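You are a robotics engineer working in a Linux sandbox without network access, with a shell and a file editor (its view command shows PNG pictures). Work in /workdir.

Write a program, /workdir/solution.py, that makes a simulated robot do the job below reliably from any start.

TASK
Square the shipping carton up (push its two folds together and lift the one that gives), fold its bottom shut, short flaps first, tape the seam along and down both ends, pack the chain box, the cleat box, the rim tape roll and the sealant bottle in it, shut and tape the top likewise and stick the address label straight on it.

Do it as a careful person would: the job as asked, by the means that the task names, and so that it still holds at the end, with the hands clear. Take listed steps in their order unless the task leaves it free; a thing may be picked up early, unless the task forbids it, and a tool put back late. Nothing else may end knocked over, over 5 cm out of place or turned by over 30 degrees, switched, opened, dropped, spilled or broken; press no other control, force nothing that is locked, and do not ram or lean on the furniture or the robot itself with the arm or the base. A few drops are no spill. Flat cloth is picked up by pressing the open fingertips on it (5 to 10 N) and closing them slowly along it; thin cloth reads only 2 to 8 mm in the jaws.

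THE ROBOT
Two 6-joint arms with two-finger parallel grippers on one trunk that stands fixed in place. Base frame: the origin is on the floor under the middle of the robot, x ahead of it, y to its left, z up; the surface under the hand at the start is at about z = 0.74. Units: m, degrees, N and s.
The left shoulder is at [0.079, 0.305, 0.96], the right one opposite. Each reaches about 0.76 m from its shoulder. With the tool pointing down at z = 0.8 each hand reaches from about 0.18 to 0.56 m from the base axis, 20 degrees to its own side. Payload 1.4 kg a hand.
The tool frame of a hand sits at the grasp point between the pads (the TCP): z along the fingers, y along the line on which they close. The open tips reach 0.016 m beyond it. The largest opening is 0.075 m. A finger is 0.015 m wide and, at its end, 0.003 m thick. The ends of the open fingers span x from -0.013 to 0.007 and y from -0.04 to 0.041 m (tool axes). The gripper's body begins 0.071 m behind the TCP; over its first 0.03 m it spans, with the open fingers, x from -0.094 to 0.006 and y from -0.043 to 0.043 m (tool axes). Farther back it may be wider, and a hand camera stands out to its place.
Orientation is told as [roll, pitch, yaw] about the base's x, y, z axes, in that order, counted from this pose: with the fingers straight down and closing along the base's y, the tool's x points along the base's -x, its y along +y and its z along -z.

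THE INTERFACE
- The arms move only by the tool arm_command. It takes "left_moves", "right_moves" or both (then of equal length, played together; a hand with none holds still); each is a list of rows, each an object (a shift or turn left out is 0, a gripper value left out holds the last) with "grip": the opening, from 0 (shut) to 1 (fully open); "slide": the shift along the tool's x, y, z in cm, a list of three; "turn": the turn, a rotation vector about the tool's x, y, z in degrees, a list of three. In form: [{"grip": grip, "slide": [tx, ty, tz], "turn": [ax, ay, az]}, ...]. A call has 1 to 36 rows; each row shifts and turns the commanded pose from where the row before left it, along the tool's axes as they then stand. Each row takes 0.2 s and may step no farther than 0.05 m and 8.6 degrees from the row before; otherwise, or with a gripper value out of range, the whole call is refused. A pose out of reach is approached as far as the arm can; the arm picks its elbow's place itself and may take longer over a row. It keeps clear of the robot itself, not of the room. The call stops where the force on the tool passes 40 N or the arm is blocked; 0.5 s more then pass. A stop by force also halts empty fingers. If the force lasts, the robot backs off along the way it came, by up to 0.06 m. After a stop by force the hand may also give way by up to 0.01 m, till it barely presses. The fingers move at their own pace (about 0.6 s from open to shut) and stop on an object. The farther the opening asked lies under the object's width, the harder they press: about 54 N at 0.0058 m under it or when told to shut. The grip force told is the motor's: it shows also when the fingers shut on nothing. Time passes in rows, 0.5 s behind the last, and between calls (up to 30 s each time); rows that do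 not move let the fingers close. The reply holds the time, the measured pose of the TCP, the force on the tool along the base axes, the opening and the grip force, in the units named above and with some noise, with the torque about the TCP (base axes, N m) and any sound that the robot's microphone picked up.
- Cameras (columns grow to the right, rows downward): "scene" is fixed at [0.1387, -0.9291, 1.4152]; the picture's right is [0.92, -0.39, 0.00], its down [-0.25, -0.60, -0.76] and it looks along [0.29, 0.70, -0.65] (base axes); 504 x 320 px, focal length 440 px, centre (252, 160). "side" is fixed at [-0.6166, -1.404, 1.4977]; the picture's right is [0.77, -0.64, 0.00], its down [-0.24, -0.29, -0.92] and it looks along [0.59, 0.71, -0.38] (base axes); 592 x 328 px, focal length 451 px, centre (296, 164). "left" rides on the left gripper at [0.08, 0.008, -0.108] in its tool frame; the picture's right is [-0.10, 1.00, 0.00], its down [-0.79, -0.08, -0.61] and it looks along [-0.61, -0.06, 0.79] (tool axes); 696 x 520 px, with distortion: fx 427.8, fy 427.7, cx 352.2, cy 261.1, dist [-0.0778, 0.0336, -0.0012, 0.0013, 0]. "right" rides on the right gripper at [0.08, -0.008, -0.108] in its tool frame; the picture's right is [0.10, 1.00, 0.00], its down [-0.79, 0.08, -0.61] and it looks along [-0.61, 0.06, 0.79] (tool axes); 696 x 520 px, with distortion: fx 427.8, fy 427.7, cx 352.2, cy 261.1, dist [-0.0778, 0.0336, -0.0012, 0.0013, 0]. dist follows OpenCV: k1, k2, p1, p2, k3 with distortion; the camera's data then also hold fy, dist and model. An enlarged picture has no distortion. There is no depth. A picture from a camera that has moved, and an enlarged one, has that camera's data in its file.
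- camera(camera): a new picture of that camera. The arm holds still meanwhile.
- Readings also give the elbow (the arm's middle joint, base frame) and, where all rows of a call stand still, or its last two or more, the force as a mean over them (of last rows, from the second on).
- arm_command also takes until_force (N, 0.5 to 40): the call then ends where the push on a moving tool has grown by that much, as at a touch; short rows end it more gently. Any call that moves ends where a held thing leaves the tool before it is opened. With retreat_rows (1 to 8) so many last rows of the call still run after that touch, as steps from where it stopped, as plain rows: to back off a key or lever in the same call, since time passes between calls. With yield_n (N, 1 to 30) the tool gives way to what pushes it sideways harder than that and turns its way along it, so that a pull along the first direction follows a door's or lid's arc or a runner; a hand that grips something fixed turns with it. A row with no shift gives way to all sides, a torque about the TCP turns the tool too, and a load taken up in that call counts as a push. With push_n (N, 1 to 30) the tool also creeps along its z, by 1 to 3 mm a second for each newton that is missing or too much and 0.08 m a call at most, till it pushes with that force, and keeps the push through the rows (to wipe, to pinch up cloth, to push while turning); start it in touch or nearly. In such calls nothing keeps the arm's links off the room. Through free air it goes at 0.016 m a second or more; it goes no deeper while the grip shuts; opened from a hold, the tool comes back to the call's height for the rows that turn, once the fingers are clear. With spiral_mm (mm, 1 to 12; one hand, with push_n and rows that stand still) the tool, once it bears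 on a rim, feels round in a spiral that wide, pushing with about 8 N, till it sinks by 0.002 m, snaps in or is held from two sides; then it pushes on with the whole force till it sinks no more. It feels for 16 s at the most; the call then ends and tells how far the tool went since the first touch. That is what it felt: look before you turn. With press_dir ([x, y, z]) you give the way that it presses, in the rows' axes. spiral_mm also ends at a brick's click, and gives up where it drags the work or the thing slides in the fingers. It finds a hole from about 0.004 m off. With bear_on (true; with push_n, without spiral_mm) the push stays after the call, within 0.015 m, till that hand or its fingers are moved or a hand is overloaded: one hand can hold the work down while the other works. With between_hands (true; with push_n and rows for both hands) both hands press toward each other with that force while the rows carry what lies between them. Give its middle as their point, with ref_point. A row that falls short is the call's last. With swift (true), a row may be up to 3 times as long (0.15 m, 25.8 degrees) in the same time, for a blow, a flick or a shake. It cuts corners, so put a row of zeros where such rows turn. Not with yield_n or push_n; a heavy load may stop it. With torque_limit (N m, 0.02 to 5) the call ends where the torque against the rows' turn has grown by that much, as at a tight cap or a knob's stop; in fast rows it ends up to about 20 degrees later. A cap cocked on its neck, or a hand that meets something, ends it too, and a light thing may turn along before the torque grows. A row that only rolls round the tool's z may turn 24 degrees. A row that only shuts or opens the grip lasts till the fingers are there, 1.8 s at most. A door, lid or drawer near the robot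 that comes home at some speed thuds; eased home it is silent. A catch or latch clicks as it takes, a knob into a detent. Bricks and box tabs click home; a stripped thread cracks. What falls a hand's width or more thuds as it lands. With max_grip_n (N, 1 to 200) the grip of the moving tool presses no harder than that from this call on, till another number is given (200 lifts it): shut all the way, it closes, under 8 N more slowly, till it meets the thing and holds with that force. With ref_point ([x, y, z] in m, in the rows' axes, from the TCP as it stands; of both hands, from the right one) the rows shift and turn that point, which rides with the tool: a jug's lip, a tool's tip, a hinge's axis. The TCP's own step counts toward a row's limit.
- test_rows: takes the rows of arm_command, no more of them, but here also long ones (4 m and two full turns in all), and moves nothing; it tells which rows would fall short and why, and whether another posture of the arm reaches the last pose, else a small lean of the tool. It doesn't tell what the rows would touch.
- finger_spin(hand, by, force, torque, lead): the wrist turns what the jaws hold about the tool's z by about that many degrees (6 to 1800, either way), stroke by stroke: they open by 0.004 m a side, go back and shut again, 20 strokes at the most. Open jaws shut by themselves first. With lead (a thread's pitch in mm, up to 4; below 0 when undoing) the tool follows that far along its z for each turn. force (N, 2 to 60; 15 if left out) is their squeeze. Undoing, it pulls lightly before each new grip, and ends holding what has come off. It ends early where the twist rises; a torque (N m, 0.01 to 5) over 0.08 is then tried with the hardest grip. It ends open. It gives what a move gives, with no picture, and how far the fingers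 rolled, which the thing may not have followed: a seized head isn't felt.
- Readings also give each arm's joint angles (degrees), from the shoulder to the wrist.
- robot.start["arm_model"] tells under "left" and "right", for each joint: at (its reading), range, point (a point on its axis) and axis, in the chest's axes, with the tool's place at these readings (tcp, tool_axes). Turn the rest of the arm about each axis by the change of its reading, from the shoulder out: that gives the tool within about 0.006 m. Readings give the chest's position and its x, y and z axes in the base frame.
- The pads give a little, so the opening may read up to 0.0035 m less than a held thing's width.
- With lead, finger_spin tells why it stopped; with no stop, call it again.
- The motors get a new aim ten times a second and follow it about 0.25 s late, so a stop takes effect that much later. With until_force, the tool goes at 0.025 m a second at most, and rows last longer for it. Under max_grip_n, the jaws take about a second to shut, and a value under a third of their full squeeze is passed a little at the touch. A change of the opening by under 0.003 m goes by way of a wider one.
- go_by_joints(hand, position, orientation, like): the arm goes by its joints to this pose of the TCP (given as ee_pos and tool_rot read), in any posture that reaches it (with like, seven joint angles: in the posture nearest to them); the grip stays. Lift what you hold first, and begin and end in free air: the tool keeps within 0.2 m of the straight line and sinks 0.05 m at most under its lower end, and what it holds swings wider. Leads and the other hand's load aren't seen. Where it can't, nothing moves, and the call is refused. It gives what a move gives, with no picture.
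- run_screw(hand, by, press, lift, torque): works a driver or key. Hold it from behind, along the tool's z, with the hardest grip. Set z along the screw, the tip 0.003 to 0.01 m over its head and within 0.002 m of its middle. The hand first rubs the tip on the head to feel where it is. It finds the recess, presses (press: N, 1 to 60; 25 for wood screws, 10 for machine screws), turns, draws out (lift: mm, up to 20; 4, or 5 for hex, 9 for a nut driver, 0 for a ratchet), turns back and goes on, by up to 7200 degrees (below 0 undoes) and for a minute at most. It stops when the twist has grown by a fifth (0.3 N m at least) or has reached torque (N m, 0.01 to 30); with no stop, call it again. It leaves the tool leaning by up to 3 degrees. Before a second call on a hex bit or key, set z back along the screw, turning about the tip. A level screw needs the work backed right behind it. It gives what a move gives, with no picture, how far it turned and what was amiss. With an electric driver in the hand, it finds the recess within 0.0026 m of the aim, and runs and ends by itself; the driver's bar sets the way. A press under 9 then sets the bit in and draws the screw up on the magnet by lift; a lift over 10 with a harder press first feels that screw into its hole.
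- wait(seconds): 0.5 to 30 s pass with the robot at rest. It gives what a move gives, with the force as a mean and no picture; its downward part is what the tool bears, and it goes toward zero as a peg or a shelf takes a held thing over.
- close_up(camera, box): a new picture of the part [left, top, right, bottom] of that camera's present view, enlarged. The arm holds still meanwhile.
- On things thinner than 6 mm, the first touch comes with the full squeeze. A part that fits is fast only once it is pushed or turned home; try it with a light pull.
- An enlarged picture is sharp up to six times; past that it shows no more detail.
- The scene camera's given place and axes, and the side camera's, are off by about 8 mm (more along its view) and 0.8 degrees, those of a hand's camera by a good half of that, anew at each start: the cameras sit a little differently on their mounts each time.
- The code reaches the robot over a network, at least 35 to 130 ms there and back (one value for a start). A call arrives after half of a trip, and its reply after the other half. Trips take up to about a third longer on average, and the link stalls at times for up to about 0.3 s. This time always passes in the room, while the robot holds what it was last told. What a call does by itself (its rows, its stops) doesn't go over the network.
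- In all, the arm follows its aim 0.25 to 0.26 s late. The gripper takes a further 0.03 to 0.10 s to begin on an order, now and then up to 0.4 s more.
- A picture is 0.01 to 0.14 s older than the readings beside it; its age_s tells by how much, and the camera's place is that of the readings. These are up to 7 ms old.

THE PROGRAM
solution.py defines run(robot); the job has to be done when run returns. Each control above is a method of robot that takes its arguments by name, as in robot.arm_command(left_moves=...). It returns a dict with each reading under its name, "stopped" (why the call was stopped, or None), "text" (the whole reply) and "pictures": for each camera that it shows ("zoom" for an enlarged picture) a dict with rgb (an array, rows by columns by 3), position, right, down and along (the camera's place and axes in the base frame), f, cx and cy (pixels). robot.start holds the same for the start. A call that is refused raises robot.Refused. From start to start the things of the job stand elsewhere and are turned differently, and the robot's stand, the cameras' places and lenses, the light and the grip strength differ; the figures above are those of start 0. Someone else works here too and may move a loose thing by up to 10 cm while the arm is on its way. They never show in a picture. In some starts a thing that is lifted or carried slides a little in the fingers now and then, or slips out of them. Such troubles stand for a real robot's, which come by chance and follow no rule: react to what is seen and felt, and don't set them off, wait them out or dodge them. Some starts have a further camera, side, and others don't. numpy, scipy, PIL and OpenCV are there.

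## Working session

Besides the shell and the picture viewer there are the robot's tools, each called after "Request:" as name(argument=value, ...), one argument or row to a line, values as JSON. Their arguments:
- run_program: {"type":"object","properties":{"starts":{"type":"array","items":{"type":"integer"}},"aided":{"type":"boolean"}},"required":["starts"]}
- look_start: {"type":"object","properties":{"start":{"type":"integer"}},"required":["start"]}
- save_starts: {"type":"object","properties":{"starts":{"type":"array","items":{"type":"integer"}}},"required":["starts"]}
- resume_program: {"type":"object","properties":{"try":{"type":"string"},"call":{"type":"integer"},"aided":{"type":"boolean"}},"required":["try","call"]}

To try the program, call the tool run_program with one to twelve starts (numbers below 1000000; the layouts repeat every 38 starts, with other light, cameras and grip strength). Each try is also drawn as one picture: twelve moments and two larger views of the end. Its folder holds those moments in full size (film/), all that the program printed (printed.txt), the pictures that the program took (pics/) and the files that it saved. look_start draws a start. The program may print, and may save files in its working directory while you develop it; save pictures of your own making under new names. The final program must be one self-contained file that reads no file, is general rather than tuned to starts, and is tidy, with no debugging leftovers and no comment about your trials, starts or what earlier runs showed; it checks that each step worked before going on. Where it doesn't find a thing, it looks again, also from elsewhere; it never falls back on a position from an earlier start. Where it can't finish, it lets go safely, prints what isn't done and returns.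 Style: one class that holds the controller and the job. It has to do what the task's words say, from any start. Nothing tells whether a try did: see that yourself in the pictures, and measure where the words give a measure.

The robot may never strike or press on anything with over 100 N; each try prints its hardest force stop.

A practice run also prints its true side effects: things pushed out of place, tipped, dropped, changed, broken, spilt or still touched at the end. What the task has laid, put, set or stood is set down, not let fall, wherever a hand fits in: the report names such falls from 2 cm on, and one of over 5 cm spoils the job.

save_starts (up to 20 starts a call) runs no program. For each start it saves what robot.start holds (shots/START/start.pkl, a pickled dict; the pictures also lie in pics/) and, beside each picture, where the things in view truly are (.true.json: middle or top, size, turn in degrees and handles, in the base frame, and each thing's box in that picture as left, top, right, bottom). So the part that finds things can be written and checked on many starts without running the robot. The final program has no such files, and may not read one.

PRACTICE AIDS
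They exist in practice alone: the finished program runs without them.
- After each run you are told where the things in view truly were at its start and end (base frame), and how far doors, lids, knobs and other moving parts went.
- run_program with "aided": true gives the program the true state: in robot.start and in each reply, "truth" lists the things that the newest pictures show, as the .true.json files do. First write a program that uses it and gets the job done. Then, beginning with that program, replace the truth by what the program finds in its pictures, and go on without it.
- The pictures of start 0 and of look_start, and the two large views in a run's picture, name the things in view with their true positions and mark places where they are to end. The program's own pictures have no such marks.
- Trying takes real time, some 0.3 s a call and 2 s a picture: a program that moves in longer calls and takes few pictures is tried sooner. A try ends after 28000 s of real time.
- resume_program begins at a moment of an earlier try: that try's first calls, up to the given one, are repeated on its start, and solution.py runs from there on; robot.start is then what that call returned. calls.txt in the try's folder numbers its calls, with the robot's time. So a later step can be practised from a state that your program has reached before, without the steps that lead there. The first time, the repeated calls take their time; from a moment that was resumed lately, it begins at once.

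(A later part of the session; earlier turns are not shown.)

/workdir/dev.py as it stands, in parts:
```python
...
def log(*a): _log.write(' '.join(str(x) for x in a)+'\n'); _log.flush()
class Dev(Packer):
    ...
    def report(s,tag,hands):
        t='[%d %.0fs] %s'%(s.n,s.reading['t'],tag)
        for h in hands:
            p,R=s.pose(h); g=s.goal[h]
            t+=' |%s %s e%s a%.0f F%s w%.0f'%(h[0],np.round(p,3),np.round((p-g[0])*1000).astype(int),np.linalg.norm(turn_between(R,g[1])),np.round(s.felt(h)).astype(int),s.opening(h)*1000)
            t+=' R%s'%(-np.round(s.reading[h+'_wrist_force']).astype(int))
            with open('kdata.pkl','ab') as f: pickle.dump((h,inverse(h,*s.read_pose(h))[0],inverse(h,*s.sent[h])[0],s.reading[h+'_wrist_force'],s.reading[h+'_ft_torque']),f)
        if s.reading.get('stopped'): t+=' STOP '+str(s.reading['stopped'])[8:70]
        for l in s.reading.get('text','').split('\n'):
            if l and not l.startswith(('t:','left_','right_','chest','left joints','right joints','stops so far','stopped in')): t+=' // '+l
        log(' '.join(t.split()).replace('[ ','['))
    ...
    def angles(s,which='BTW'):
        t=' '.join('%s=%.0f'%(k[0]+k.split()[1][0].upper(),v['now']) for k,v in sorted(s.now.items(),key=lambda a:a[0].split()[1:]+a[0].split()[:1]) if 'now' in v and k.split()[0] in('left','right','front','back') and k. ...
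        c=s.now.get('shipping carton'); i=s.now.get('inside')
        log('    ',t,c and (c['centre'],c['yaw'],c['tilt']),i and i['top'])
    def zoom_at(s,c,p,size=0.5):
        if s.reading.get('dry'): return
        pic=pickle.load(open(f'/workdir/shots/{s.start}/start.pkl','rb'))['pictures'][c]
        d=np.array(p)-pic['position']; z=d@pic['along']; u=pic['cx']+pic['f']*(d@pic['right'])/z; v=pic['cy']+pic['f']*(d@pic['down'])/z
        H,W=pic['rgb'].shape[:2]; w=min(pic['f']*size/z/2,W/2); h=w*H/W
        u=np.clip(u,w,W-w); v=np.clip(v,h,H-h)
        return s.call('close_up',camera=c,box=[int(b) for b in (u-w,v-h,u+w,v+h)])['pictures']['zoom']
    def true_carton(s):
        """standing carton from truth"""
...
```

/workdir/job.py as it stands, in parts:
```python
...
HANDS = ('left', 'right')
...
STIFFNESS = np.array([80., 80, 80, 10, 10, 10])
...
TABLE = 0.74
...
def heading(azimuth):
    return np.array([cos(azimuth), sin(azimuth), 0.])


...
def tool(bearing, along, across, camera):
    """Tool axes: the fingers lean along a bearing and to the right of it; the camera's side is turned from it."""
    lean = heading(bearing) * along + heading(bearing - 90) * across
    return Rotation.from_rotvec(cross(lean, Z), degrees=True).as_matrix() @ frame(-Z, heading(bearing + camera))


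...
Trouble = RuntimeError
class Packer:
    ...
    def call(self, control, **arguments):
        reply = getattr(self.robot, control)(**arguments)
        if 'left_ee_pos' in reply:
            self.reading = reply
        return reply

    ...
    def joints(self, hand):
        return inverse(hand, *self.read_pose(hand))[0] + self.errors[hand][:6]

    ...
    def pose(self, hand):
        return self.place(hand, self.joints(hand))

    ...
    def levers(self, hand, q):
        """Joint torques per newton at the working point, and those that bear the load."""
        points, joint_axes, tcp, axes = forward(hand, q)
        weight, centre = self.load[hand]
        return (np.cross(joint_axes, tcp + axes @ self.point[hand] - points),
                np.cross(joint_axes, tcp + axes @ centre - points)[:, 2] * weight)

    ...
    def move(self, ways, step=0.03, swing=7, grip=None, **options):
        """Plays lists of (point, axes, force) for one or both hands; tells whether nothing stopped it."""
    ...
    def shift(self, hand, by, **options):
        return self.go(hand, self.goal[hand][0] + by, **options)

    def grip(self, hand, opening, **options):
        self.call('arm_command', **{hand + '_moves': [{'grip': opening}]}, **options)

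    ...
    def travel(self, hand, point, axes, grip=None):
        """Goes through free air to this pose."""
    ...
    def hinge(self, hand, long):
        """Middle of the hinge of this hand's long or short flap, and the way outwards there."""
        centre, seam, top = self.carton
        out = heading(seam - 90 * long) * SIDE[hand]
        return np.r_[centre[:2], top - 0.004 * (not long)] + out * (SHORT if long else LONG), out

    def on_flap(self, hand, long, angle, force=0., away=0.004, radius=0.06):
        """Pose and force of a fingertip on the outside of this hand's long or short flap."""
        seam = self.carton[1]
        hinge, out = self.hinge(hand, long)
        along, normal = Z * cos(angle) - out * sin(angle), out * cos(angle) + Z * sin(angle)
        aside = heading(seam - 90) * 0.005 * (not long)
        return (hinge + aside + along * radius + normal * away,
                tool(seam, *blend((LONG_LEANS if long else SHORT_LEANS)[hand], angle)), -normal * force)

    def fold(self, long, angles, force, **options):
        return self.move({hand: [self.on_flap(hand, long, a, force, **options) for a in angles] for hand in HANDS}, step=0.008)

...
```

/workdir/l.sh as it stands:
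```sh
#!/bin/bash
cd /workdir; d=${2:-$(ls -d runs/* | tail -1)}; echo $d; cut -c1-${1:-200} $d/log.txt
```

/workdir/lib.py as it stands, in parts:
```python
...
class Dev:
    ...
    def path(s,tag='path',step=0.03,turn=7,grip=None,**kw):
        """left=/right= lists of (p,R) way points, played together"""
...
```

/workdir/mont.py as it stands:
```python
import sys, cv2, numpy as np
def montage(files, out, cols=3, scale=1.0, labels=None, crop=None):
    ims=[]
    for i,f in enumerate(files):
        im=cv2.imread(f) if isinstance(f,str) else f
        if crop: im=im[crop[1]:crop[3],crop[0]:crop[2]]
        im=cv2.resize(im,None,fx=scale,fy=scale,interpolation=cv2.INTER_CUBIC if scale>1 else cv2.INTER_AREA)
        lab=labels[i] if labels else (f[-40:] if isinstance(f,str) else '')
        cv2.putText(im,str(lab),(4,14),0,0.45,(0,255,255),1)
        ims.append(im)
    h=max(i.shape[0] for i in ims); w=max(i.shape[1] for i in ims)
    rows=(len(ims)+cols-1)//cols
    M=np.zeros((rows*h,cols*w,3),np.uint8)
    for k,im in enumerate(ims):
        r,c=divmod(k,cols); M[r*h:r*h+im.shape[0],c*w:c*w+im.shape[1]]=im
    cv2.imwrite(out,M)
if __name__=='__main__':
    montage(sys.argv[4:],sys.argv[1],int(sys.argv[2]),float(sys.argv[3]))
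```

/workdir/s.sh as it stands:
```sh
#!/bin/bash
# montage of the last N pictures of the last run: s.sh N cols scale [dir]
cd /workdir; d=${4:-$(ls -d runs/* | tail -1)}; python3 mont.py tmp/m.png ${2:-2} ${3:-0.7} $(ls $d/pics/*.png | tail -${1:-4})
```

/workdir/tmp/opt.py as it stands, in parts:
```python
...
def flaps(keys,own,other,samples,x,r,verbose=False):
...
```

Request:
resume_program(
  try="031_start37",
  call=46,
  aided=true,
)

```text
start 37: the program ran to its end; ended at 135 s after 12 calls; force stops 0; side effects: carton back is still touched; picture: runs/040_start37/film.png
truly, at the start (base frame, m): shipping carton middle [0.515, -0.165, 0.742], turned -90.0 degrees; chain box middle [0.539, 0.225, 0.754], turned -13.0 degrees; shipping carton inside top [0.468, -0.165, 0.818], turned -90.0 degrees; cleat box middle [0.376, 0.013, 0.753], turned -174.0 degrees; rim tape roll middle [0.598, -0.029, 0.753], turned -8.0 degrees; sealant bottle middle [0.329, 0.147, 0.777], turned -115.0 degrees; address label middle [0.59, 0.11, 0.815], turned -90.0 degrees; shipping carton front bottom flap middle [0.424, -0.165, 0.742], turned to 0.0 degrees (shut 90.0, open 0.0); shipping carton left bottom flap middle [0.428, -0.135, 0.748], turned to 0.0 degrees (shut 90.0, open 0.0); shipping carton back bottom flap middle [0.424, -0.315, 0.751], turned to 0.0 degrees (shut 90.0, open 0.0); shipping carton right bottom flap middle [0.428, -0.345, 0.744], turned to -0.0 degrees (shut 90.0, open 0.0); shipping carton left wall middle [0.515, -0.135, 0.748], turned to 2.0 degrees (shut 90.0, open 0.0); shipping carton back wall middle [0.515, -0.315, 0.751], turned to 178.0 degrees (shut 90.0, open 0.0); shipping carton right wall middle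 [0.515, -0.345, 0.744], turned to 2.0 degrees (shut 90.0, open 0.0); pad pin middle [0.465, 0.348, 0.766], turned 14.0 degrees; shipping carton left top flap middle [0.602, -0.135, 0.748], turned to 0.0 degrees (shut 90.0, open 0.0)
truly, at the end (base frame, m): shipping carton middle [0.359, -0.22, 0.858], turned -46.0 degrees; shipping carton inside top [0.395, -0.185, 0.933], turned -46.0 degrees; rim tape roll middle [0.6, 0.01, 0.753], turned -5.0 degrees; sealant bottle middle [0.329, 0.147, 0.777], turned -115.0 degrees; address label middle [0.59, 0.11, 0.815], turned -90.0 degrees; shipping carton back bottom flap middle [0.434, -0.157, 1.002], turned to 7.7 degrees (shut 90.0, open 0.0); shipping carton back wall middle [0.465, -0.128, 0.922], turned to 92.6 degrees (shut 90.0, open 0.0); shipping carton front bottom flap middle [0.356, -0.222, 0.94], turned to 52.5 degrees (shut 90.0, open 0.0); shipping carton left bottom flap middle [0.349, -0.139, 0.933], turned to 91.3 degrees (shut 90.0, open 0.0); shipping carton right bottom flap middle [0.446, -0.237, 0.935], turned to 89.8 degrees (shut 90.0, open 0.0); shipping carton left wall middle [0.338, -0.096, 0.89], turned to 87.4 degrees (shut 90.0, open 0.0); shipping carton back top flap middle [0.493, -0.101, 0.839], turned to -1.3 degrees (shut 90.0, open 0.0); shipping carton right wall middle [0.486, -0.251, 0.89], turned to 87.4 degrees (shut 90.0, open 0.0); shipping carton right top flap middle [0.512, -0.226, 0.81], turned to -0.0 degrees (shut 90.0, open 0.0); shipping carton front top flap middle [0.387, -0.193, 0.775], turned to 0.4 degrees (shut 90.0, open 0.0); label feeder middle [0.616, 0.11, 0.777], turned -90.0 degrees
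truly, parts that move: shipping carton front bottom flap turns from 90 (shut) to 0 (open) degrees: 0 at the start, -1.5 to 90.3 on the way, 52.5 at the end; shipping carton left bottom flap turns from 90 (shut) to 0 (open) degrees: 0 at the start, 0 to 91.4 on the way, 91.3 at the end; shipping carton back bottom flap turns from 90 (shut) to 0 (open) degrees: 0 at the start, -1.7 to 18 on the way, 7.7 at the end; shipping carton right bottom flap turns from 90 (shut) to 0 (open) degrees: -0 at the start, -0 to 90 on the way, 89.8 at the end; shipping carton left wall turns from 90 (shut) to 0 (open) degrees: 2 at the start, 2 to 87.5 on the way, 87.4 at the end; shipping carton back wall turns from 90 (shut) to 0 (open) degrees: 178 at the start, 92.5 to 178 on the way, 92.6 at the end; shipping carton right wall turns from 90 (shut) to 0 (open) degrees: 2 at the start, 2 to 87.5 on the way, 87.4 at the end; shipping carton left top flap turns from 90 (shut) to 0 (open) degrees: 0 at the start, 0 to 0.9 on the way, 0.8 at the end
```

```bash
cd /workdir && ./l.sh 200 && ./s.sh 3 3 0.8
```

```text
runs/040_start37
resumed 91.8 91.9
carton [ 0.416 -0.173  0.869] 135.0 0.922
[21 97s] run:9 |r [0.341 -0.242 0.98 ] e[-1 -1 1] a0 F[1 1 -1] w0 R[0 0 0]
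[22 102s] run:10 |l [0.482 -0.103 0.912] e[0 -1 2] a0 F[0 0 0] w0 R[-2 2 0]
[23 106s] fold_long:408 |r [0.397 -0.188 0.927] e[-2 -2 1] a0 F[2 1 -10] w0 R[0 0 -8] |l [0.469 -0.114 0.908] e[0 1 -2] a0 F[0 0 0] w0 R[0 0 1]
     bB=4 fB=90 lB=91 rB=90 bW=93 lW=87 rW=87 ([0.358, -0.23, 0.869], -43.0, 90) [0.409, -0.173, 0.916]
[25 116s] fold_long:411 |r [0.382 -0.204 0.973] e[2 -1 -2] a0 F[-2 -1 2] w0 R[0 0 1]
     bB=3 fB=53 lB=91 rB=90 bW=93 lW=87 rW=87 ([0.358, -0.23, 0.869], -43.0, 90) [0.409, -0.174, 0.916]
[26 118s] run:9 |l [0.482 -0.103 0.974] e[0 -1 -5] a0 F[0 1 1] w0 R[0 0 0]
[27 119s] run:10 |r [0.342 -0.242 0.911] e[0 -1 1] a0 F[1 1 -1] w0 R[0 0 -1]
[28 124s] fold_long:408 |l [0.455 -0.122 0.911] e[30 36 -15] a8 F[-3 -5 -8] w0 R[-4 -5 -7] |r [0.351 -0.235 0.908] e[-5 -6 -2] a2 F[4 3 -4] w0 R[2 4 -3]
     bB=18 fB=53 lB=91 rB=90 bW=93 lW=87 rW=87 ([0.353, -0.236, 0.869], -41.0, 90) [0.404, -0.178, 0.916]
[30 134s] fold_long:411 |l [0.452 -0.136 0.969] e[8 5 -6] a2 F[-2 0 2] w0 R[-2 -1 0]
     bB=8 fB=52 lB=91 rB=90 bW=93 lW=87 rW=87 ([0.36, -0.218, 0.859], -46.0, 66) [0.397, -0.183, 0.933]
[32 135s] run:13 |r [0.311 -0.271 0.939] e[-1 1 -1] a0 F[-1 0 1] w0 R[-1 0 0]
carton [ 0.412 -0.174  0.89 ] 134.0 0.911
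```

View /workdir/tmp/m.png

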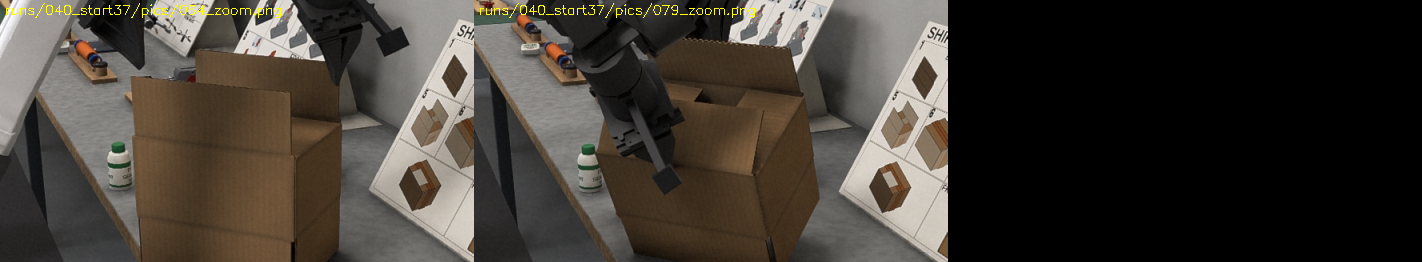

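```bash
cd /workdir && sed -n 47,56p runs/040_start37/calls.txt; cat > solution.py <<'EOF'
import sys; sys.path.insert(0,'/workdir')
from dev import *
import job
def run(robot):
    d=Dev(robot,37,'040_start37'); c=d.carton[0]+Z*.17; D=heading(135); N=heading(45)
    def ang():
        log('     ',[(k,round(v['now'],1)) for k,v in d.now.items() if 'now' in v and ('bottom' in k or 'wall' in k)],d.now['shipping carton']['centre'],d.now['shipping carton']['yaw'])
    for a,f in((0,0),(10,3),(18,5),(20,6.5),(22,8),(24,9.5),(26,11),(28,12.5)):
        l=d.on_flap('left',True,a,f,radius=.06)
        d.move({'left':[l],'right':[d.on_flap('right',True,0,radius=-.012)[:2]+(-N*(l[2]@N),)]},step=.006); ang()
        if d.now['back bottom flap']['now']>40: break
    d.call('camera',camera='left'); d.zoom_at('scene',c,.4)
EOF
```

```text
47 96.8 s arm_command
48 101.9 s arm_command
49 106.5 s arm_command
50 115.1 s wait
51 116.4 s arm_command
52 117.8 s arm_command
53 119.4 s arm_command
54 124.0 s arm_command
55 132.5 s wait
56 133.9 s arm_command
```

Request:
resume_program(
  try="040_start37",
  call=53,
  aided=true,
)

```text
start 37: the program ran to its end; ended at 126 s after 9 calls; force stops 0; side effects: carton is still touched; carton back bottom is still touched; picture: runs/041_start37/film.png
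truly, at the start (base frame, m): shipping carton middle [0.515, -0.165, 0.742], turned -90.0 degrees; chain box middle [0.539, 0.225, 0.754], turned -13.0 degrees; shipping carton inside top [0.468, -0.165, 0.818], turned -90.0 degrees; cleat box middle [0.376, 0.013, 0.753], turned -174.0 degrees; rim tape roll middle [0.598, -0.029, 0.753], turned -8.0 degrees; sealant bottle middle [0.329, 0.147, 0.777], turned -115.0 degrees; address label middle [0.59, 0.11, 0.815], turned -90.0 degrees; shipping carton front bottom flap middle [0.424, -0.165, 0.742], turned to 0.0 degrees (shut 90.0, open 0.0); shipping carton left bottom flap middle [0.428, -0.135, 0.748], turned to 0.0 degrees (shut 90.0, open 0.0); shipping carton back bottom flap middle [0.424, -0.315, 0.751], turned to 0.0 degrees (shut 90.0, open 0.0); shipping carton right bottom flap middle [0.428, -0.345, 0.744], turned to -0.0 degrees (shut 90.0, open 0.0); shipping carton left wall middle [0.515, -0.135, 0.748], turned to 2.0 degrees (shut 90.0, open 0.0); shipping carton back wall middle [0.515, -0.315, 0.751], turned to 178.0 degrees (shut 90.0, open 0.0); shipping carton right wall middle [0.515, -0.345, 0.744], turned to 2.0 degrees (shut 90.0, open 0.0); pad pin middle [0.465, 0.348, 0.766], turned 14.0 degrees; shipping carton left top flap middle [0.602, -0.135, 0.748], turned to 0.0 degrees (shut 90.0, open 0.0)
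truly, at the end (base frame, m): shipping carton middle [0.359, -0.229, 0.869], turned -37.0 degrees; chain box middle [0.539, 0.225, 0.754], turned -13.0 degrees; rim tape roll middle [0.6, 0.01, 0.753], turned -5.0 degrees; sealant bottle middle [0.329, 0.147, 0.777], turned -115.0 degrees; address label middle [0.59, 0.11, 0.815], turned -90.0 degrees; shipping carton back bottom flap middle [0.439, -0.131, 0.949], turned to 46.1 degrees (shut 90.0, open 0.0); shipping carton front bottom flap middle [0.378, -0.205, 0.945], turned to 52.7 degrees (shut 90.0, open 0.0); shipping carton left bottom flap middle [0.352, -0.128, 0.917], turned to 91.3 degrees (shut 90.0, open 0.0); shipping carton back wall middle [0.456, -0.109, 0.869], turned to 91.7 degrees (shut 90.0, open 0.0); shipping carton right bottom flap middle [0.463, -0.21, 0.918], turned to 89.9 degrees (shut 90.0, open 0.0); shipping carton front top flap middle [0.359, -0.229, 0.778], turned to 0.1 degrees (shut 90.0, open 0.0); shipping carton right wall middle [0.493, -0.234, 0.869], turned to 88.3 degrees (shut 90.0, open 0.0); shipping carton right top flap middle [0.493, -0.234, 0.782], turned to -0.0 degrees (shut 90.0, open 0.0); label feeder middle [0.616, 0.11, 0.777], turned -90.0 degrees; carton leaflet middle [0.779, -0.24, 0.873], turned -90.0 degrees; red tape gun middle [0.509, -0.576, 0.769], turned 10.0 degrees
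truly, parts that move: shipping carton front bottom flap turns from 90 (shut) to 0 (open) degrees: 0 at the start, -1.5 to 90.3 on the way, 52.7 at the end; shipping carton left bottom flap turns from 90 (shut) to 0 (open) degrees: 0 at the start, 0 to 91.4 on the way, 91.3 at the end; shipping carton back bottom flap turns from 90 (shut) to 0 (open) degrees: 0 at the start, -1.7 to 46.1 on the way, 46.1 at the end; shipping carton right bottom flap turns from 90 (shut) to 0 (open) degrees: -0 at the start, -0 to 90 on the way, 89.9 at the end; shipping carton left wall turns from 90 (shut) to 0 (open) degrees: 2 at the start, 2 to 89.1 on the way, 88.3 at the end; shipping carton back wall turns from 90 (shut) to 0 (open) degrees: 178 at the start, 90.9 to 178 on the way, 91.7 at the end; shipping carton right wall turns from 90 (shut) to 0 (open) degrees: 2 at the start, 2 to 89.1 on the way, 88.3 at the end; shipping carton left top flap turns from 90 (shut) to 0 (open) degrees: 0 at the start, 0 to 0 on the way, 0 at the end
```

```bash
cd /workdir && ./l.sh 260 && ./s.sh 2 2 1
```

```text
runs/041_start37
resumed 119.4 119.4
[28 121s] run:10 |l [0.469 -0.114 0.978] e[1 1 -4] a0 F[0 0 0] w0 R[1 -1 1] |r [0.353 -0.23 0.909] e[-2 -1 -1] a0 F[1 1 -2] w0 R[1 0 0]
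      [('back bottom flap', 1.7), ('front bottom flap', 52.7), ('left bottom flap', 91.3), ('back wall', 92.6), ('right bottom flap', 90.0), ('left wall', 87.4), ('right wall', 87.4)] [0.357, -0.231, 0.869] -42.0
[29 122s] run:10 |l [0.46 -0.123 0.979] e[-1 -1 -3] a1 F[-2 -2 -1] w0 R[-3 0 -2] |r [0.355 -0.228 0.911] e[0 0 1] a0 F[3 2 -1] w0 R[3 2 1]
      [('back bottom flap', 7.5), ('front bottom flap', 52.7), ('left bottom flap', 91.3), ('back wall', 92.6), ('right bottom flap', 89.9), ('left wall', 87.4), ('right wall', 87.4)] [0.358, -0.23, 0.869] -42.0
[30 123s] run:10 |l [0.455 -0.13 0.978] e[-1 -2 -2] a1 F[-3 -3 -1] w0 R[-3 -5 -1] |r [0.355 -0.229 0.911] e[0 0 1] a1 F[4 4 -1] w0 R[4 3 -1]
      [('back bottom flap', 13.7), ('front bottom flap', 52.7), ('left bottom flap', 91.3), ('back wall', 92.6), ('right bottom flap', 89.9), ('left wall', 87.4), ('right wall', 87.4)] [0.358, -0.23, 0.869] -43.0
[31 124s] run:10 |l [0.452 -0.132 0.977] e[-2 -2 -2] a1 F[-4 -3 -2] w0 R[-6 -3 -2] |r [0.355 -0.228 0.911] e[0 1 1] a1 F[5 4 -1] w0 R[4 3 1]
      [('back bottom flap', 16.5), ('front bottom flap', 52.7), ('left bottom flap', 91.3), ('back wall', 92.4), ('right bottom flap', 89.9), ('left wall', 87.6), ('right wall', 87.6)] [0.358, -0.23, 0.869] -42.0
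[32 124s] run:10 |l [0.449 -0.133 0.976] e[-4 -2 -3] a1 F[-5 -4 -3] w0 R[-6 -5 -1] |r [0.356 -0.228 0.911] e[1 1 1] a1 F[5 5 0] w0 R[6 5 1]
      [('back bottom flap', 19.5), ('front bottom flap', 52.7), ('left bottom flap', 91.3), ('back wall', 91.9), ('right bottom flap', 89.9), ('left wall', 88.1), ('right wall', 88.1)] [0.358, -0.23, 0.869] -42.0
[33 125s] run:10 |l [0.442 -0.137 0.973] e[-10 -4 -5] a2 F[-6 -5 -3] w0 R[-6 -3 -3] |r [0.356 -0.227 0.912] e[1 2 2] a1 F[6 6 -1] w0 R[6 4 2]
      [('back bottom flap', 28.3), ('front bottom flap', 52.7), ('left bottom flap', 91.3), ('back wall', 90.9), ('right bottom flap', 89.9), ('left wall', 89.1), ('right wall', 89.1)] [0.358, -0.23, 0.869] -42.0
[34 126s] run:10 |l [0.428 -0.139 0.964] e[-22 -6 -14] a5 F[-5 -5 -3] w0 R[-3 -6 -2] |r [0.357 -0.227 0.912] e[2 2 2] a1 F[6 6 0] w0 R[5 5 3]
      [('back bottom flap', 46.1), ('front bottom flap', 52.7), ('left bottom flap', 91.3), ('back wall', 91.7), ('right bottom flap', 89.9), ('left wall', 88.3), ('right wall', 88.3)] [0.359, -0.229, 0.869] -37.0
```

View /workdir/tmp/m.png

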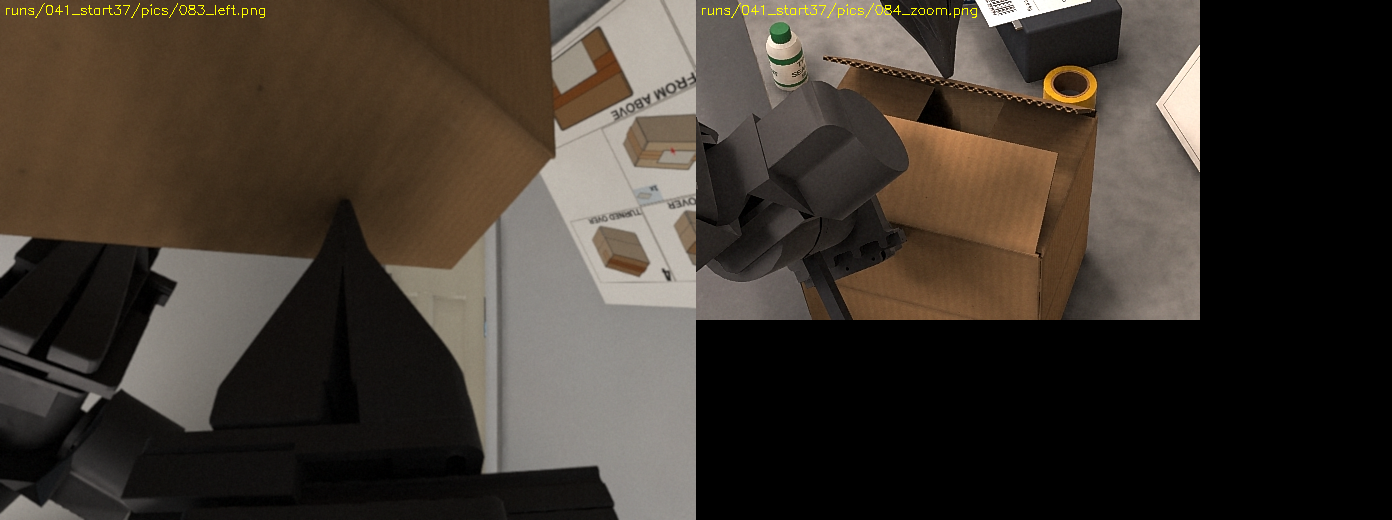

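```bash
cd /workdir && python3 - <<'EOF'
s=open('/workdir/job.py').read()
i=s.index("    def fold(self")
s=s[:i]+'''    def fold(self, long, hands, last):
        """Folds flaps step by step, pushing as hard as they need. A hand without a flap backs the wall across from it."""
        extra = dict.fromkeys(hands, 0)
        for angle in (0, 10, 20, 29, *np.linspace(40, last, last // 14)):
            usual = (6.5 if long else 4.7) * min(angle / 22, 1)
            for _ in range(6):
                ways = {hand: [self.on_flap(hand, long, angle, usual + extra[hand])] for hand in hands}
                for backer in set(HANDS) - set(hands):
                    out = self.hinge(backer, long)[1]
                    ways[backer] = [self.on_flap(backer, long, 0, -ways[hands[0]][0][2] @ -out, radius=-0.012)]
                self.move(ways, step=0.008)
                self.angles('BW')
                lags = []
                for hand in hands:
                    lag, missing = self.lag(hand, self.on_flap(hand, long, angle, 1)[2])
                    extra[hand] = np.clip(extra[hand] + missing, -min(usual, 2), 7 * (angle > 0))
                    lags.append(lag)
                if max(lags) < 0.005 or angle == 0:
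                    break
            else:
                raise Trouble('a flap does not give')
        self.call('wait', seconds=9)
        rest = 0.6 * last
        self.move({hand: [self.on_flap(hand, long, rest, -1), self.on_flap(hand, long, rest - 8, away=0.014)] for hand in hands},
                  step=0.012)
        self.flaps.update({(hand, long): rest for hand in hands})
'''
s=s.replace('''    def grip(self''','''    def lag(self, hand, way):
        """How far the hand lags behind its goal along this way, and the force that would make up for it."""
        lag = (self.goal[hand][0] - self.pose(hand)[0]) @ way
        return lag, lag / np.sum((self.levers(hand, self.joints(hand))[0] @ way) ** 2 / STIFFNESS)

    def grip(self''')
s=s.replace("-ways[hands[0]][0][2] @ -out","ways[hands[0]][0][2] @ out")
s=s.replace("self.move({hand: [self.on_flap(hand, long, rest, -1), self.on_flap(hand, long, rest - 8, away=0.014)] for hand in hands},\n                  step=0.012)",
"self.move({hand: [*(self.on_flap(hand, long, rest + (last - rest) * a, usual * a) for a in (0.75, 0.5, 0.25, 0)),\n                          self.on_flap(hand, long, rest - 8, away=0.014)] for hand in hands}, step=0.012)")
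s=s.replace("away=0.004, radius=0.06)","away=0.004, radius=0.057)")
open('/workdir/job.py','w').write(s)
EOF
cat > solution.py <<'EOF'
import sys; sys.path.insert(0,'/workdir')
from dev import *
import job
def run(robot):
    d=Dev(robot,37,'031_start37'); c=d.carton[0]+Z*.17; D=heading(135); N=heading(45)
    d.true_carton(); d.flaps['left',False]=d.flaps['right',False]=90
    d.carton=(np.array([.412,-.172,TABLE]),135,.922)
    for hand,backer in(('left','right'),('right','left')):
        d.travel(hand,*d.on_flap(hand,True,0,away=.022)[:2],grip=0)
        d.travel(backer,*d.on_flap(backer,True,0,away=.022,radius=-.012)[:2],grip=0)
        d.fold(True,[hand],88); d.angles('BW')
    d.zoom_at('side',c,.6)
    d.shift('right',-N*.06+Z*.03); d.true_carton()
    top=np.r_[np.array(d.now['inside']['top'][:2]),.9235]; R=tool(135,-40,0,0); p=top+D*.065
    if min(d.now[k+' bottom flap']['now'] for k in('front','back'))>45:
        d.travel('left',p+Z*.075,R,grip=.7); d.zoom_at('side',c,.6)
        for w in [(p+Z*.035,R),(p+Z*.02,R,-Z*5),(p+Z*.01,R,-Z*9),(p,R,-Z*14)]:
            d.move({'left':[w]},step=.005); d.angles('BWT')
        d.zoom_at('side',c,.6)
EOF
python3 - <<'EOF'
s=open('/workdir/dev.py').read()
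s=s.replace("            t+=' R%s'%(-np.round(s.reading[h+'_wrist_force']).astype(int))\n","")
open('/workdir/dev.py','w').write(s)
EOF
```

```text
(no output)
```

Request:
resume_program(
  try="031_start37",
  call=46,
  aided=true,
)

```text
start 37: the program ran to its end; ended at 161 s after 39 calls; force stops 0; side effects: carton back bottom is still touched; picture: runs/042_start37/film.png
truly, at the start (base frame, m): shipping carton middle [0.515, -0.165, 0.742], turned -90.0 degrees; chain box middle [0.539, 0.225, 0.754], turned -13.0 degrees; shipping carton inside top [0.468, -0.165, 0.818], turned -90.0 degrees; cleat box middle [0.376, 0.013, 0.753], turned -174.0 degrees; rim tape roll middle [0.598, -0.029, 0.753], turned -8.0 degrees; sealant bottle middle [0.329, 0.147, 0.777], turned -115.0 degrees; address label middle [0.59, 0.11, 0.815], turned -90.0 degrees; shipping carton front bottom flap middle [0.424, -0.165, 0.742], turned to 0.0 degrees (shut 90.0, open 0.0); shipping carton left bottom flap middle [0.428, -0.135, 0.748], turned to 0.0 degrees (shut 90.0, open 0.0); shipping carton back bottom flap middle [0.424, -0.315, 0.751], turned to 0.0 degrees (shut 90.0, open 0.0); shipping carton right bottom flap middle [0.428, -0.345, 0.744], turned to -0.0 degrees (shut 90.0, open 0.0); shipping carton left wall middle [0.515, -0.135, 0.748], turned to 2.0 degrees (shut 90.0, open 0.0); shipping carton back wall middle [0.515, -0.315, 0.751], turned to 178.0 degrees (shut 90.0, open 0.0); shipping carton right wall middle [0.515, -0.345, 0.744], turned to 2.0 degrees (shut 90.0, open 0.0); pad pin middle [0.465, 0.348, 0.766], turned 14.0 degrees; shipping carton left top flap middle [0.602, -0.135, 0.748], turned to 0.0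 degrees (shut 90.0, open 0.0)
truly, at the end (base frame, m): shipping carton middle [0.341, -0.247, 0.872], turned -37.0 degrees; chain box middle [0.539, 0.225, 0.754], turned -13.0 degrees; shipping carton inside top [0.388, -0.185, 0.918], turned -37.0 degrees; rim tape roll middle [0.6, 0.01, 0.753], turned -5.0 degrees; sealant bottle middle [0.329, 0.147, 0.777], turned -115.0 degrees; address label middle [0.59, 0.11, 0.815], turned -90.0 degrees; shipping carton left bottom flap middle [0.335, -0.146, 0.919], turned to 91.3 degrees (shut 90.0, open 0.0); shipping carton back bottom flap middle [0.42, -0.154, 0.942], turned to 60.1 degrees (shut 90.0, open 0.0); shipping carton front bottom flap middle [0.361, -0.221, 0.948], turned to 52.7 degrees (shut 90.0, open 0.0); shipping carton left wall middle [0.305, -0.123, 0.87], turned to 87.4 degrees (shut 90.0, open 0.0); shipping carton back wall middle [0.439, -0.128, 0.869], turned to 92.6 degrees (shut 90.0, open 0.0); shipping carton right bottom flap middle [0.447, -0.227, 0.92], turned to 89.9 degrees (shut 90.0, open 0.0); shipping carton left top flap middle [0.305, -0.125, 0.783], turned to 0.8 degrees (shut 90.0, open 0.0); shipping carton right wall middle [0.476, -0.252, 0.87], turned to 87.4 degrees (shut 90.0, open 0.0); shipping carton front top flap middle [0.341, -0.248, 0.781], turned to 1.4 degrees (shut 90.0, open 0.0); shipping carton right top flap middle [0.474, -0.254, 0.783], turned to -0.0 degrees (shut 90.0, open 0.0)
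truly, parts that move: shipping carton front bottom flap turns from 90 (shut) to 0 (open) degrees: 0 at the start, -1.5 to 90.3 on the way, 52.7 at the end; shipping carton left bottom flap turns from 90 (shut) to 0 (open) degrees: 0 at the start, 0 to 91.4 on the way, 91.3 at the end; shipping carton back bottom flap turns from 90 (shut) to 0 (open) degrees: 0 at the start, -1.7 to 90.3 on the way, 60.1 at the end; shipping carton right bottom flap turns from 90 (shut) to 0 (open) degrees: -0 at the start, -0 to 90 on the way, 89.9 at the end; shipping carton left wall turns from 90 (shut) to 0 (open) degrees: 2 at the start, 2 to 87.5 on the way, 87.4 at the end; shipping carton back wall turns from 90 (shut) to 0 (open) degrees: 178 at the start, 92.5 to 178 on the way, 92.6 at the end; shipping carton right wall turns from 90 (shut) to 0 (open) degrees: 2 at the start, 2 to 87.5 on the way, 87.4 at the end; shipping carton left top flap turns from 90 (shut) to 0 (open) degrees: 0 at the start, 0 to 0.9 on the way, 0.8 at the end
```

```bash
cd /workdir && ./l.sh 150 | sed 's/\[0\.[0-9]* -0\.[0-9]* 0\.[0-9 ]*\] e/e/g' | paste -sd'\n' | cut -c1-130 && ./s.sh 3 3 0.8
```

```text
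runs/042_start37
resumed 91.8 91.9
carton [ 0.416 -0.173  0.869] 135.0 0.922
[21 96s] run:9 |l e[-1 1 2] a0 F[0 0 -1] w0
[22 104s] run:10 |r e[-1 -1 1] a0 F[2 1 -2] w0
[23 106s] run:11 |l e[2 2 -2] a0 F[0 0 0] w0 |r e[-1 0 0] a0 F[1 0 0] w0
     bB=-0 fB=-2 lB=91 rB=90 bW=93 lW=87 rW=87 ([0.359, -0.226, 0.869], -45.0, 90) [0.413, -0.171, 0.916]
[24 106s] run:11 |l e[-2 -1 0] a1 F[-1 -2 -1] w0 |r e[0 1 2] a0 F[3 2 -1] w0
     bB=7 fB=-2 lB=91 rB=90 bW=93 lW=87 rW=87 ([0.358, -0.228, 0.869], -44.0, 89) [0.411, -0.174, 0.918]
[25 107s] run:11 |l e[-2 -1 1] a1 F[-3 -4 -3] w0 |r e[1 1 2] a1 F[4 4 -1] w0
     bB=15 fB=-2 lB=91 rB=90 bW=93 lW=87 rW=87 ([0.358, -0.228, 0.869], -44.0, 89) [0.411, -0.174, 0.918]
[26 108s] run:11 |l e[4 3 0] a1 F[-4 -4 -3] w0 |r e[1 1 2] a1 F[4 4 -1] w0
     bB=18 fB=-2 lB=91 rB=90 bW=93 lW=87 rW=87 ([0.357, -0.229, 0.869], -45.0, 90) [0.411, -0.174, 0.916]
[27 109s] run:11 |l e[9 7 1] a2 F[-4 -5 -5] w0 |r e[0 0 2] a1 F[4 4 -1] w0
     bB=21 fB=-2 lB=91 rB=90 bW=93 lW=87 rW=87 ([0.357, -0.229, 0.869], -45.0, 90) [0.411, -0.175, 0.916]
[28 110s] run:11 |l e[7 6 1] a2 F[-5 -5 -5] w0 |r e[0 1 2] a0 F[5 5 -1] w0
     bB=22 fB=-2 lB=91 rB=90 bW=93 lW=87 rW=87 ([0.357, -0.229, 0.869], -45.0, 90) [0.411, -0.175, 0.916]
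[29 111s] run:11 |l e[3 2 -2] a1 F[-6 -5 -5] w0 |r e[1 1 2] a1 F[6 5 -2] w0
     bB=30 fB=-2 lB=91 rB=90 bW=93 lW=87 rW=87 ([0.357, -0.229, 0.869], -45.0, 90) [0.411, -0.175, 0.916]
[30 112s] run:11 |l e[1 2 -4] a1 F[-5 -4 -6] w0 |r e[0 1 2] a1 F[5 4 -2] w0
     bB=46 fB=-2 lB=91 rB=90 bW=93 lW=87 rW=87 ([0.357, -0.229, 0.869], -45.0, 90) [0.411, -0.175, 0.916]
[31 113s] run:11 |l e[0 0 -8] a1 F[-4 -2 -6] w0 |r e[0 1 2] a1 F[4 3 -1] w0
     bB=66 fB=-2 lB=91 rB=90 bW=93 lW=87 rW=87 ([0.357, -0.229, 0.869], -45.0, 90) [0.411, -0.174, 0.916]
[32 114s] run:11 |l e[3 3 -7] a1 F[-3 -1 -6] w0 |r e[1 2 2] a0 F[2 2 0] w0
     bB=75 fB=-1 lB=91 rB=90 bW=93 lW=87 rW=87 ([0.358, -0.228, 0.869], -45.0, 90) [0.412, -0.174, 0.916]
[33 115s] run:11 |l e[2 4 -7] a1 F[-2 -1 -6] w0 |r e[1 0 1] a0 F[1 1 0] w0
     bB=88 fB=-1 lB=91 rB=90 bW=93 lW=87 rW=87 ([0.358, -0.228, 0.869], -45.0, 90) [0.412, -0.174, 0.916]
[34 116s] run:11 |l e[-5 0 0] a1 F[0 -1 -7] w0 |r e[1 0 1] a0 F[0 0 0] w0
     bB=90 fB=-1 lB=91 rB=90 bW=93 lW=87 rW=87 ([0.358, -0.228, 0.869], -45.0, 90) [0.412, -0.173, 0.916]
[36 127s] run:11 |l e[-1 -1 -4] a0 F[-1 1 1] w0
     bB=53 fB=-1 lB=91 rB=90 bW=93 lW=87 rW=87 ([0.359, -0.228, 0.869], -45.0, 90) [0.413, -0.174, 0.916]
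[37 129s] run:9 |r e[-1 1 -1] a0 F[0 0 0] w0
[38 130s] run:10 |l e[1 -1 6] a0 F[1 -1 -1] w0
[39 131s] run:11 |r e[-2 0 -1] a0 F[0 0 0] w0 |l e[1 0 -2] a0 F[0 0 1] w0
     bB=53 fB=-1 lB=91 rB=90 bW=93 lW=87 rW=87 ([0.359, -0.228, 0.869], -45.0, 90) [0.413, -0.174, 0.916]
[40 132s] run:11 |r e[-1 1 1] a0 F[3 2 -1] w0 |l e[-2 -3 -2] a1 F[-2 -1 1] w0
     bB=53 fB=7 lB=91 rB=90 bW=93 lW=87 rW=87 ([0.357, -0.23, 0.87], -45.0, 90) [0.412, -0.175, 0.917]
[41 133s] run:11 |r e[-1 2 2] a1 F[5 4 -3] w0 |l e[-3 -3 -2] a1 F[-4 -3 1] w0
     bB=53 fB=16 lB=91 rB=90 bW=92 lW=88 rW=88 ([0.358, -0.229, 0.871], -44.0, 91) [0.412, -0.174, 0.917]
[42 134s] run:11 |r e[-2 1 1] a1 F[6 4 -5] w0 |l e[-3 -4 -2] a1 F[-4 -3 1] w0
     bB=53 fB=24 lB=91 rB=90 bW=93 lW=87 rW=87 ([0.358, -0.229, 0.87], -44.0, 90) [0.412, -0.174, 0.917]
[43 135s] run:11 |r e[-2 1 1] a1 F[5 5 -6] w0 |l e[-3 -4 -2] a1 F[-4 -3 1] w0
     bB=53 fB=34 lB=91 rB=90 bW=93 lW=87 rW=87 ([0.358, -0.229, 0.869], -44.0, 90) [0.412, -0.174, 0.916]
[44 136s] run:11 |r e[-2 1 0] a1 F[5 4 -7] w0 |l e[-3 -3 -1] a1 F[-4 -3 1] w0
     bB=53 fB=46 lB=91 rB=90 bW=93 lW=87 rW=87 ([0.358, -0.229, 0.869], -44.0, 90) [0.412, -0.174, 0.916]
[45 137s] run:11 |r e[-3 1 -2] a1 F[4 3 -7] w0 |l e[-3 -4 -2] a1 F[-3 -2 1] w0
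     bB=53 fB=59 lB=91 rB=90 bW=92 lW=88 rW=88 ([0.358, -0.229, 0.869], -44.0, 90) [0.411, -0.175, 0.916]
[46 138s] run:11 |r e[-4 1 -3] a1 F[3 2 -8] w0 |l e[-3 -3 -2] a1 F[-2 -1 1] w0
     bB=53 fB=71 lB=91 rB=90 bW=92 lW=88 rW=88 ([0.358, -0.229, 0.869], -44.0, 90) [0.411, -0.175, 0.916]
[47 139s] run:11 |r e[-5 -1 -5] a2 F[2 1 -7] w0 |l e[-2 -2 -2] a0 F[-1 0 1] w0
     bB=53 fB=85 lB=91 rB=90 bW=92 lW=88 rW=88 ([0.358, -0.23, 0.869], -44.0, 90) [0.411, -0.175, 0.916]
[48 140s] run:11 |r e[-2 -1 -1] a1 F[2 1 -8] w0 |l e[-1 -1 -2] a0 F[0 0 1] w0
     bB=53 fB=90 lB=91 rB=90 bW=93 lW=87 rW=87 ([0.358, -0.23, 0.869], -44.0, 90) [0.411, -0.175, 0.916]
[50 152s] run:11 |r e[1 -1 -2] a0 F[-1 -1 1] w0
     bB=53 fB=53 lB=91 rB=90 bW=93 lW=87 rW=87 ([0.358, -0.229, 0.869], -44.0, 90) [0.411, -0.175, 0.916]
[52 153s] run:13 |r [0.337 -0.249 1.001] e[0 -1 -1] a0 F[0 0 0] w0
carton [ 0.414 -0.177  0.869] 136.0 0.922
[53 155s] run:16 |l e[0 -2 -5] a0 F[-1 1 1] w52
[55 157s] run:18 |l e[1 -1 -1] a0 F[0 0 0] w52
     bB=53 fB=53 lB=91 rB=90 bT=1 fT=2 lT=1 bW=93 lW=87 rW=87 ([0.342, -0.244, 0.869], -39.0, 90) [0.391, -0.185, 0.916]
[56 159s] run:18 |l e[-5 6 -8] a2 F[0 -1 -5] w52
     bB=56 fB=53 lB=91 rB=90 bT=1 fT=2 lT=1 bW=93 lW=87 rW=87 ([0.339, -0.25, 0.869], -37.0, 90) [0.385, -0.189, 0.916]
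[57 160s] run:18 |l e[-3 7 -1] a2 F[1 -2 -11] w53
     bB=56 fB=53 lB=91 rB=90 bT=1 fT=1 lT=1 bW=93 lW=87 rW=87 ([0.339, -0.25, 0.869], -37.0, 90) [0.385, -0.189, 0.916]
[58 161s] run:18 |l e[-1 10 5] a3 F[2 -4 -18] w54
     bB=60 fB=53 lB=91 rB=90 bT=2 fT=1 lT=1 bW=93 lW=87 rW=87 ([0.341, -0.247, 0.872], -37.0, 91) [0.388, -0.185, 0.917]
```

View /workdir/tmp/m.png

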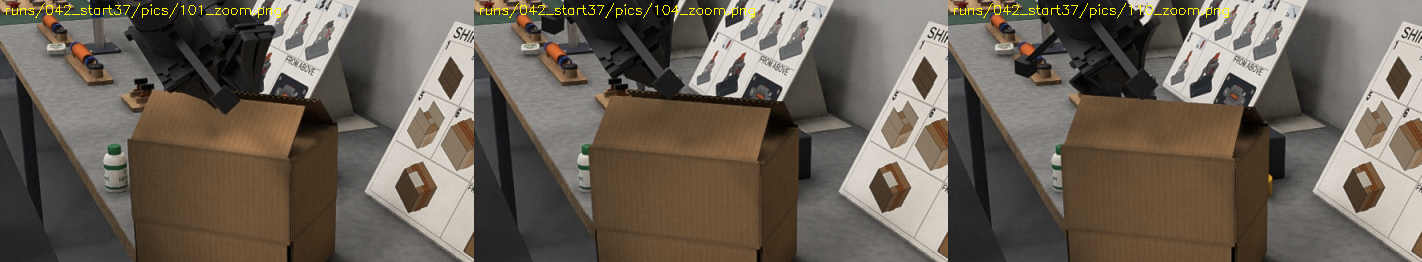

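```bash
cd /workdir
grep -n "ROLLER\|def gunR\|def gun_tool" -A7 lib2.py | head -70; grep -l "gun" runs/*/solution.py; cat tmp/scan_gun.py
```

```text
95:ROLLER=np.array([.1415,-.051,0]); 
96:def gunR(d,alpha):
97-    a=np.radians(alpha); d=np.asarray(d,float); gx=-np.cos(a)*Z-np.sin(a)*d; gy=-np.cos(a)*d+np.sin(a)*Z
98-    return np.column_stack([gx,gy,np.cross(gx,gy)])
99:def gun_tool(roller,G,hold):
100:    return np.asarray(roller)+G@(hold[0]-ROLLER), G@hold[1]
101-def azv(a): return np.array([np.cos(np.radians(a)),np.sin(np.radians(a)),0])
102-def swing_pts(d,h,p,R,n=12):
103-    o=d.cal[h][12:15]/1000
104-    q0=margin(h,d.goal[h][0]-o,d.goal[h][1])[1]; q1=margin(h,np.array(p)-o,R)[1]
105-    out=[]
106-    for a in np.linspace(0,1,n+1)[1:]:
107-        _,_,pp,RR=chain(h,q0+(q1-q0)*a); out.append((pp+o,RR))
runs/006_start37/solution.py
runs/007_start37/solution.py
runs/008_start37/solution.py
runs/016_start37/solution.py
runs/017_start37/solution.py
runs/018_start37/solution.py
runs/019_start37/solution.py
import sys,os; sys.path.insert(0,'/workdir'); os.chdir('/workdir/tmp')
from lib2 import *
import builtins; pr=builtins.print
def gpath(c,psi,H,a1=15,a2=50):
    d=azv(psi); c=np.array([c[0],c[1],H]); a=.1065; r=.012
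    return [(c-d*(a+r+.02)-Z*.05,a1),(c-d*(a+r)+Z*.01,a1),(c,(a1+a2)/2),(c+d*(a+r)+Z*.01,a2),(c+d*(a+r)-Z*.055,a2),(c+d*(a+r)-Z*.055,15)],d
def score(c,psi,hold):
    m=[]
    for H in (.924,.849):
        P,d=gpath(c,psi,H)
        m+=[margin('right',*gun_tool(p,gunR(d,al),hold))[0] for p,al in P]
    return min(m)
for yaw,pit in ((180,-25),(180,-40),(180,-50),(0,35),(0,20)):
    hold=(np.array([-.07,-.017,0]),lean(yaw,pit))
    pr('hold',yaw,pit,'z',np.round(hold[1][:,2],2),'x',np.round(hold[1][:,0],2))
    for c in ((.38,-.2),(.38,-.12),(.38,-.04),(.42,-.2),(.42,-.12),(.42,-.04),(.46,-.12)):
        pr('  ',c,[round(score(c,psi,hold)) for psi in (75,90,105,120,135,150,165,180)])
```

```bash
cd /workdir && cat runs/019_start37/solution.py; cut -c1-200 runs/019_start37/log.txt | head -30; ls runs/019_start37/pics | grep png | head -20; ls tmp/*.png
```

```text
import sys; sys.path.insert(0,'/workdir')
from lib2 import *
from lib import print
def gun_log(d):
    g=d.now.get('red tape gun'); print('     gun',g and (g['centre'],g['yaw'],g['tilt'],g.get('handles')),[k for k in d.now if 'tape' in k and 'roll' not in k and 'gun' not in k])
def run(robot):
    d=Dev2(robot,37,'018_start37'); keep=[]
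    hold=(np.array([-.07,-.017,0]),lean(180,-25))
    D=azv(95); S=np.array([.49,-.39,.7645])
    d.to('right',*gun_tool(S,gunR(D,30),hold),F=[0,0,-16],step=0.004); gun_log(d)
    d.call('wait',seconds=2)
    d.to('right',*gun_tool(S+D*0.05,gunR(D,30),hold),F=[0,0,-16],step=0.003); gun_log(d)
    d.zoom_at('scene',S+[0,0.05,0],0.25)
    d.to('right',*gun_tool(S+D*0.06,gunR(D,-20),hold),F=[0,0,-12],step=0.003); gun_log(d)
    d.to('right',*gun_tool(S+D*0.11,gunR(D,-20),hold),F=[0,0,-12],step=0.003); gun_log(d)
    d.to('right',*gun_tool(S+D*0.11,gunR(D,55),hold),F=[0,0,-12],step=0.003); gun_log(d)
    d.to('right',*gun_tool(S+D*0.14,gunR(D,55),hold),F=[0,0,-12],step=0.003); gun_log(d)
    d.zoom_at('scene',S+[0,0.07,0],0.25)
resumed 26.7 26.7
[1 28s] to | r [ 0.494 -0.387  0.762] e[ 4  3 -2] a1 F[ -3   1 -13] w22
     gun ([0.49, -0.365, 0.912], -82.0, 92, [[0.482, -0.303, 0.984]]) []
[3 35s] to | r [ 0.487 -0.348  0.762] e[ 1 -8 -2] a1 F[ -5   3 -12] w22
     gun ([0.483, -0.326, 0.911], -84.0, 91, [[0.477, -0.262, 0.981]]) []
[5 42s] to | r [ 0.517 -0.361  0.764] e[ 33 -31   0] a25 F[-7  0 -9] w22
[6 47s] to | r [ 0.509 -0.366  0.764] e[ 24 -35   0] a7 F[ -5   0 -10] w22
     gun ([0.5, -0.445, 0.89], 102.0, 89, [[0.504, -0.451, 0.984]]) []
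[7 51s] to | r [ 0.505 -0.317  0.765] e[ 25 -37   0] a7 F[ -3   1 -11] w22
     gun ([0.496, -0.401, 0.889], 101.0, 88, [[0.499, -0.408, 0.984]]) []
[8 59s] to | r [ 0.533 -0.284  0.764] e[52 -3  0] a45 F[ -6   0 -11] w22
[9 67s] to | r [ 0.516 -0.262  0.761] e[36 18 -4] a17 F[ -4   1 -15] w22
[10 71s] to | r [ 0.495 -0.261  0.759] e[14 19 -6] a4 F[ -2   1 -11] w22
     gun ([0.47, -0.189, 0.89], -93.0, 87, [[0.474, -0.104, 0.931]]) []
[11 73s] to | r [ 0.476 -0.252  0.758] e[-2 -2 -7] a1 F[ -1   2 -10] w22
     gun ([0.458, -0.172, 0.884], -96.0, 84, [[0.466, -0.084, 0.919]]) []
025_zoom.png
038_zoom.png
tmp/m.png
tmp/m2.png
```

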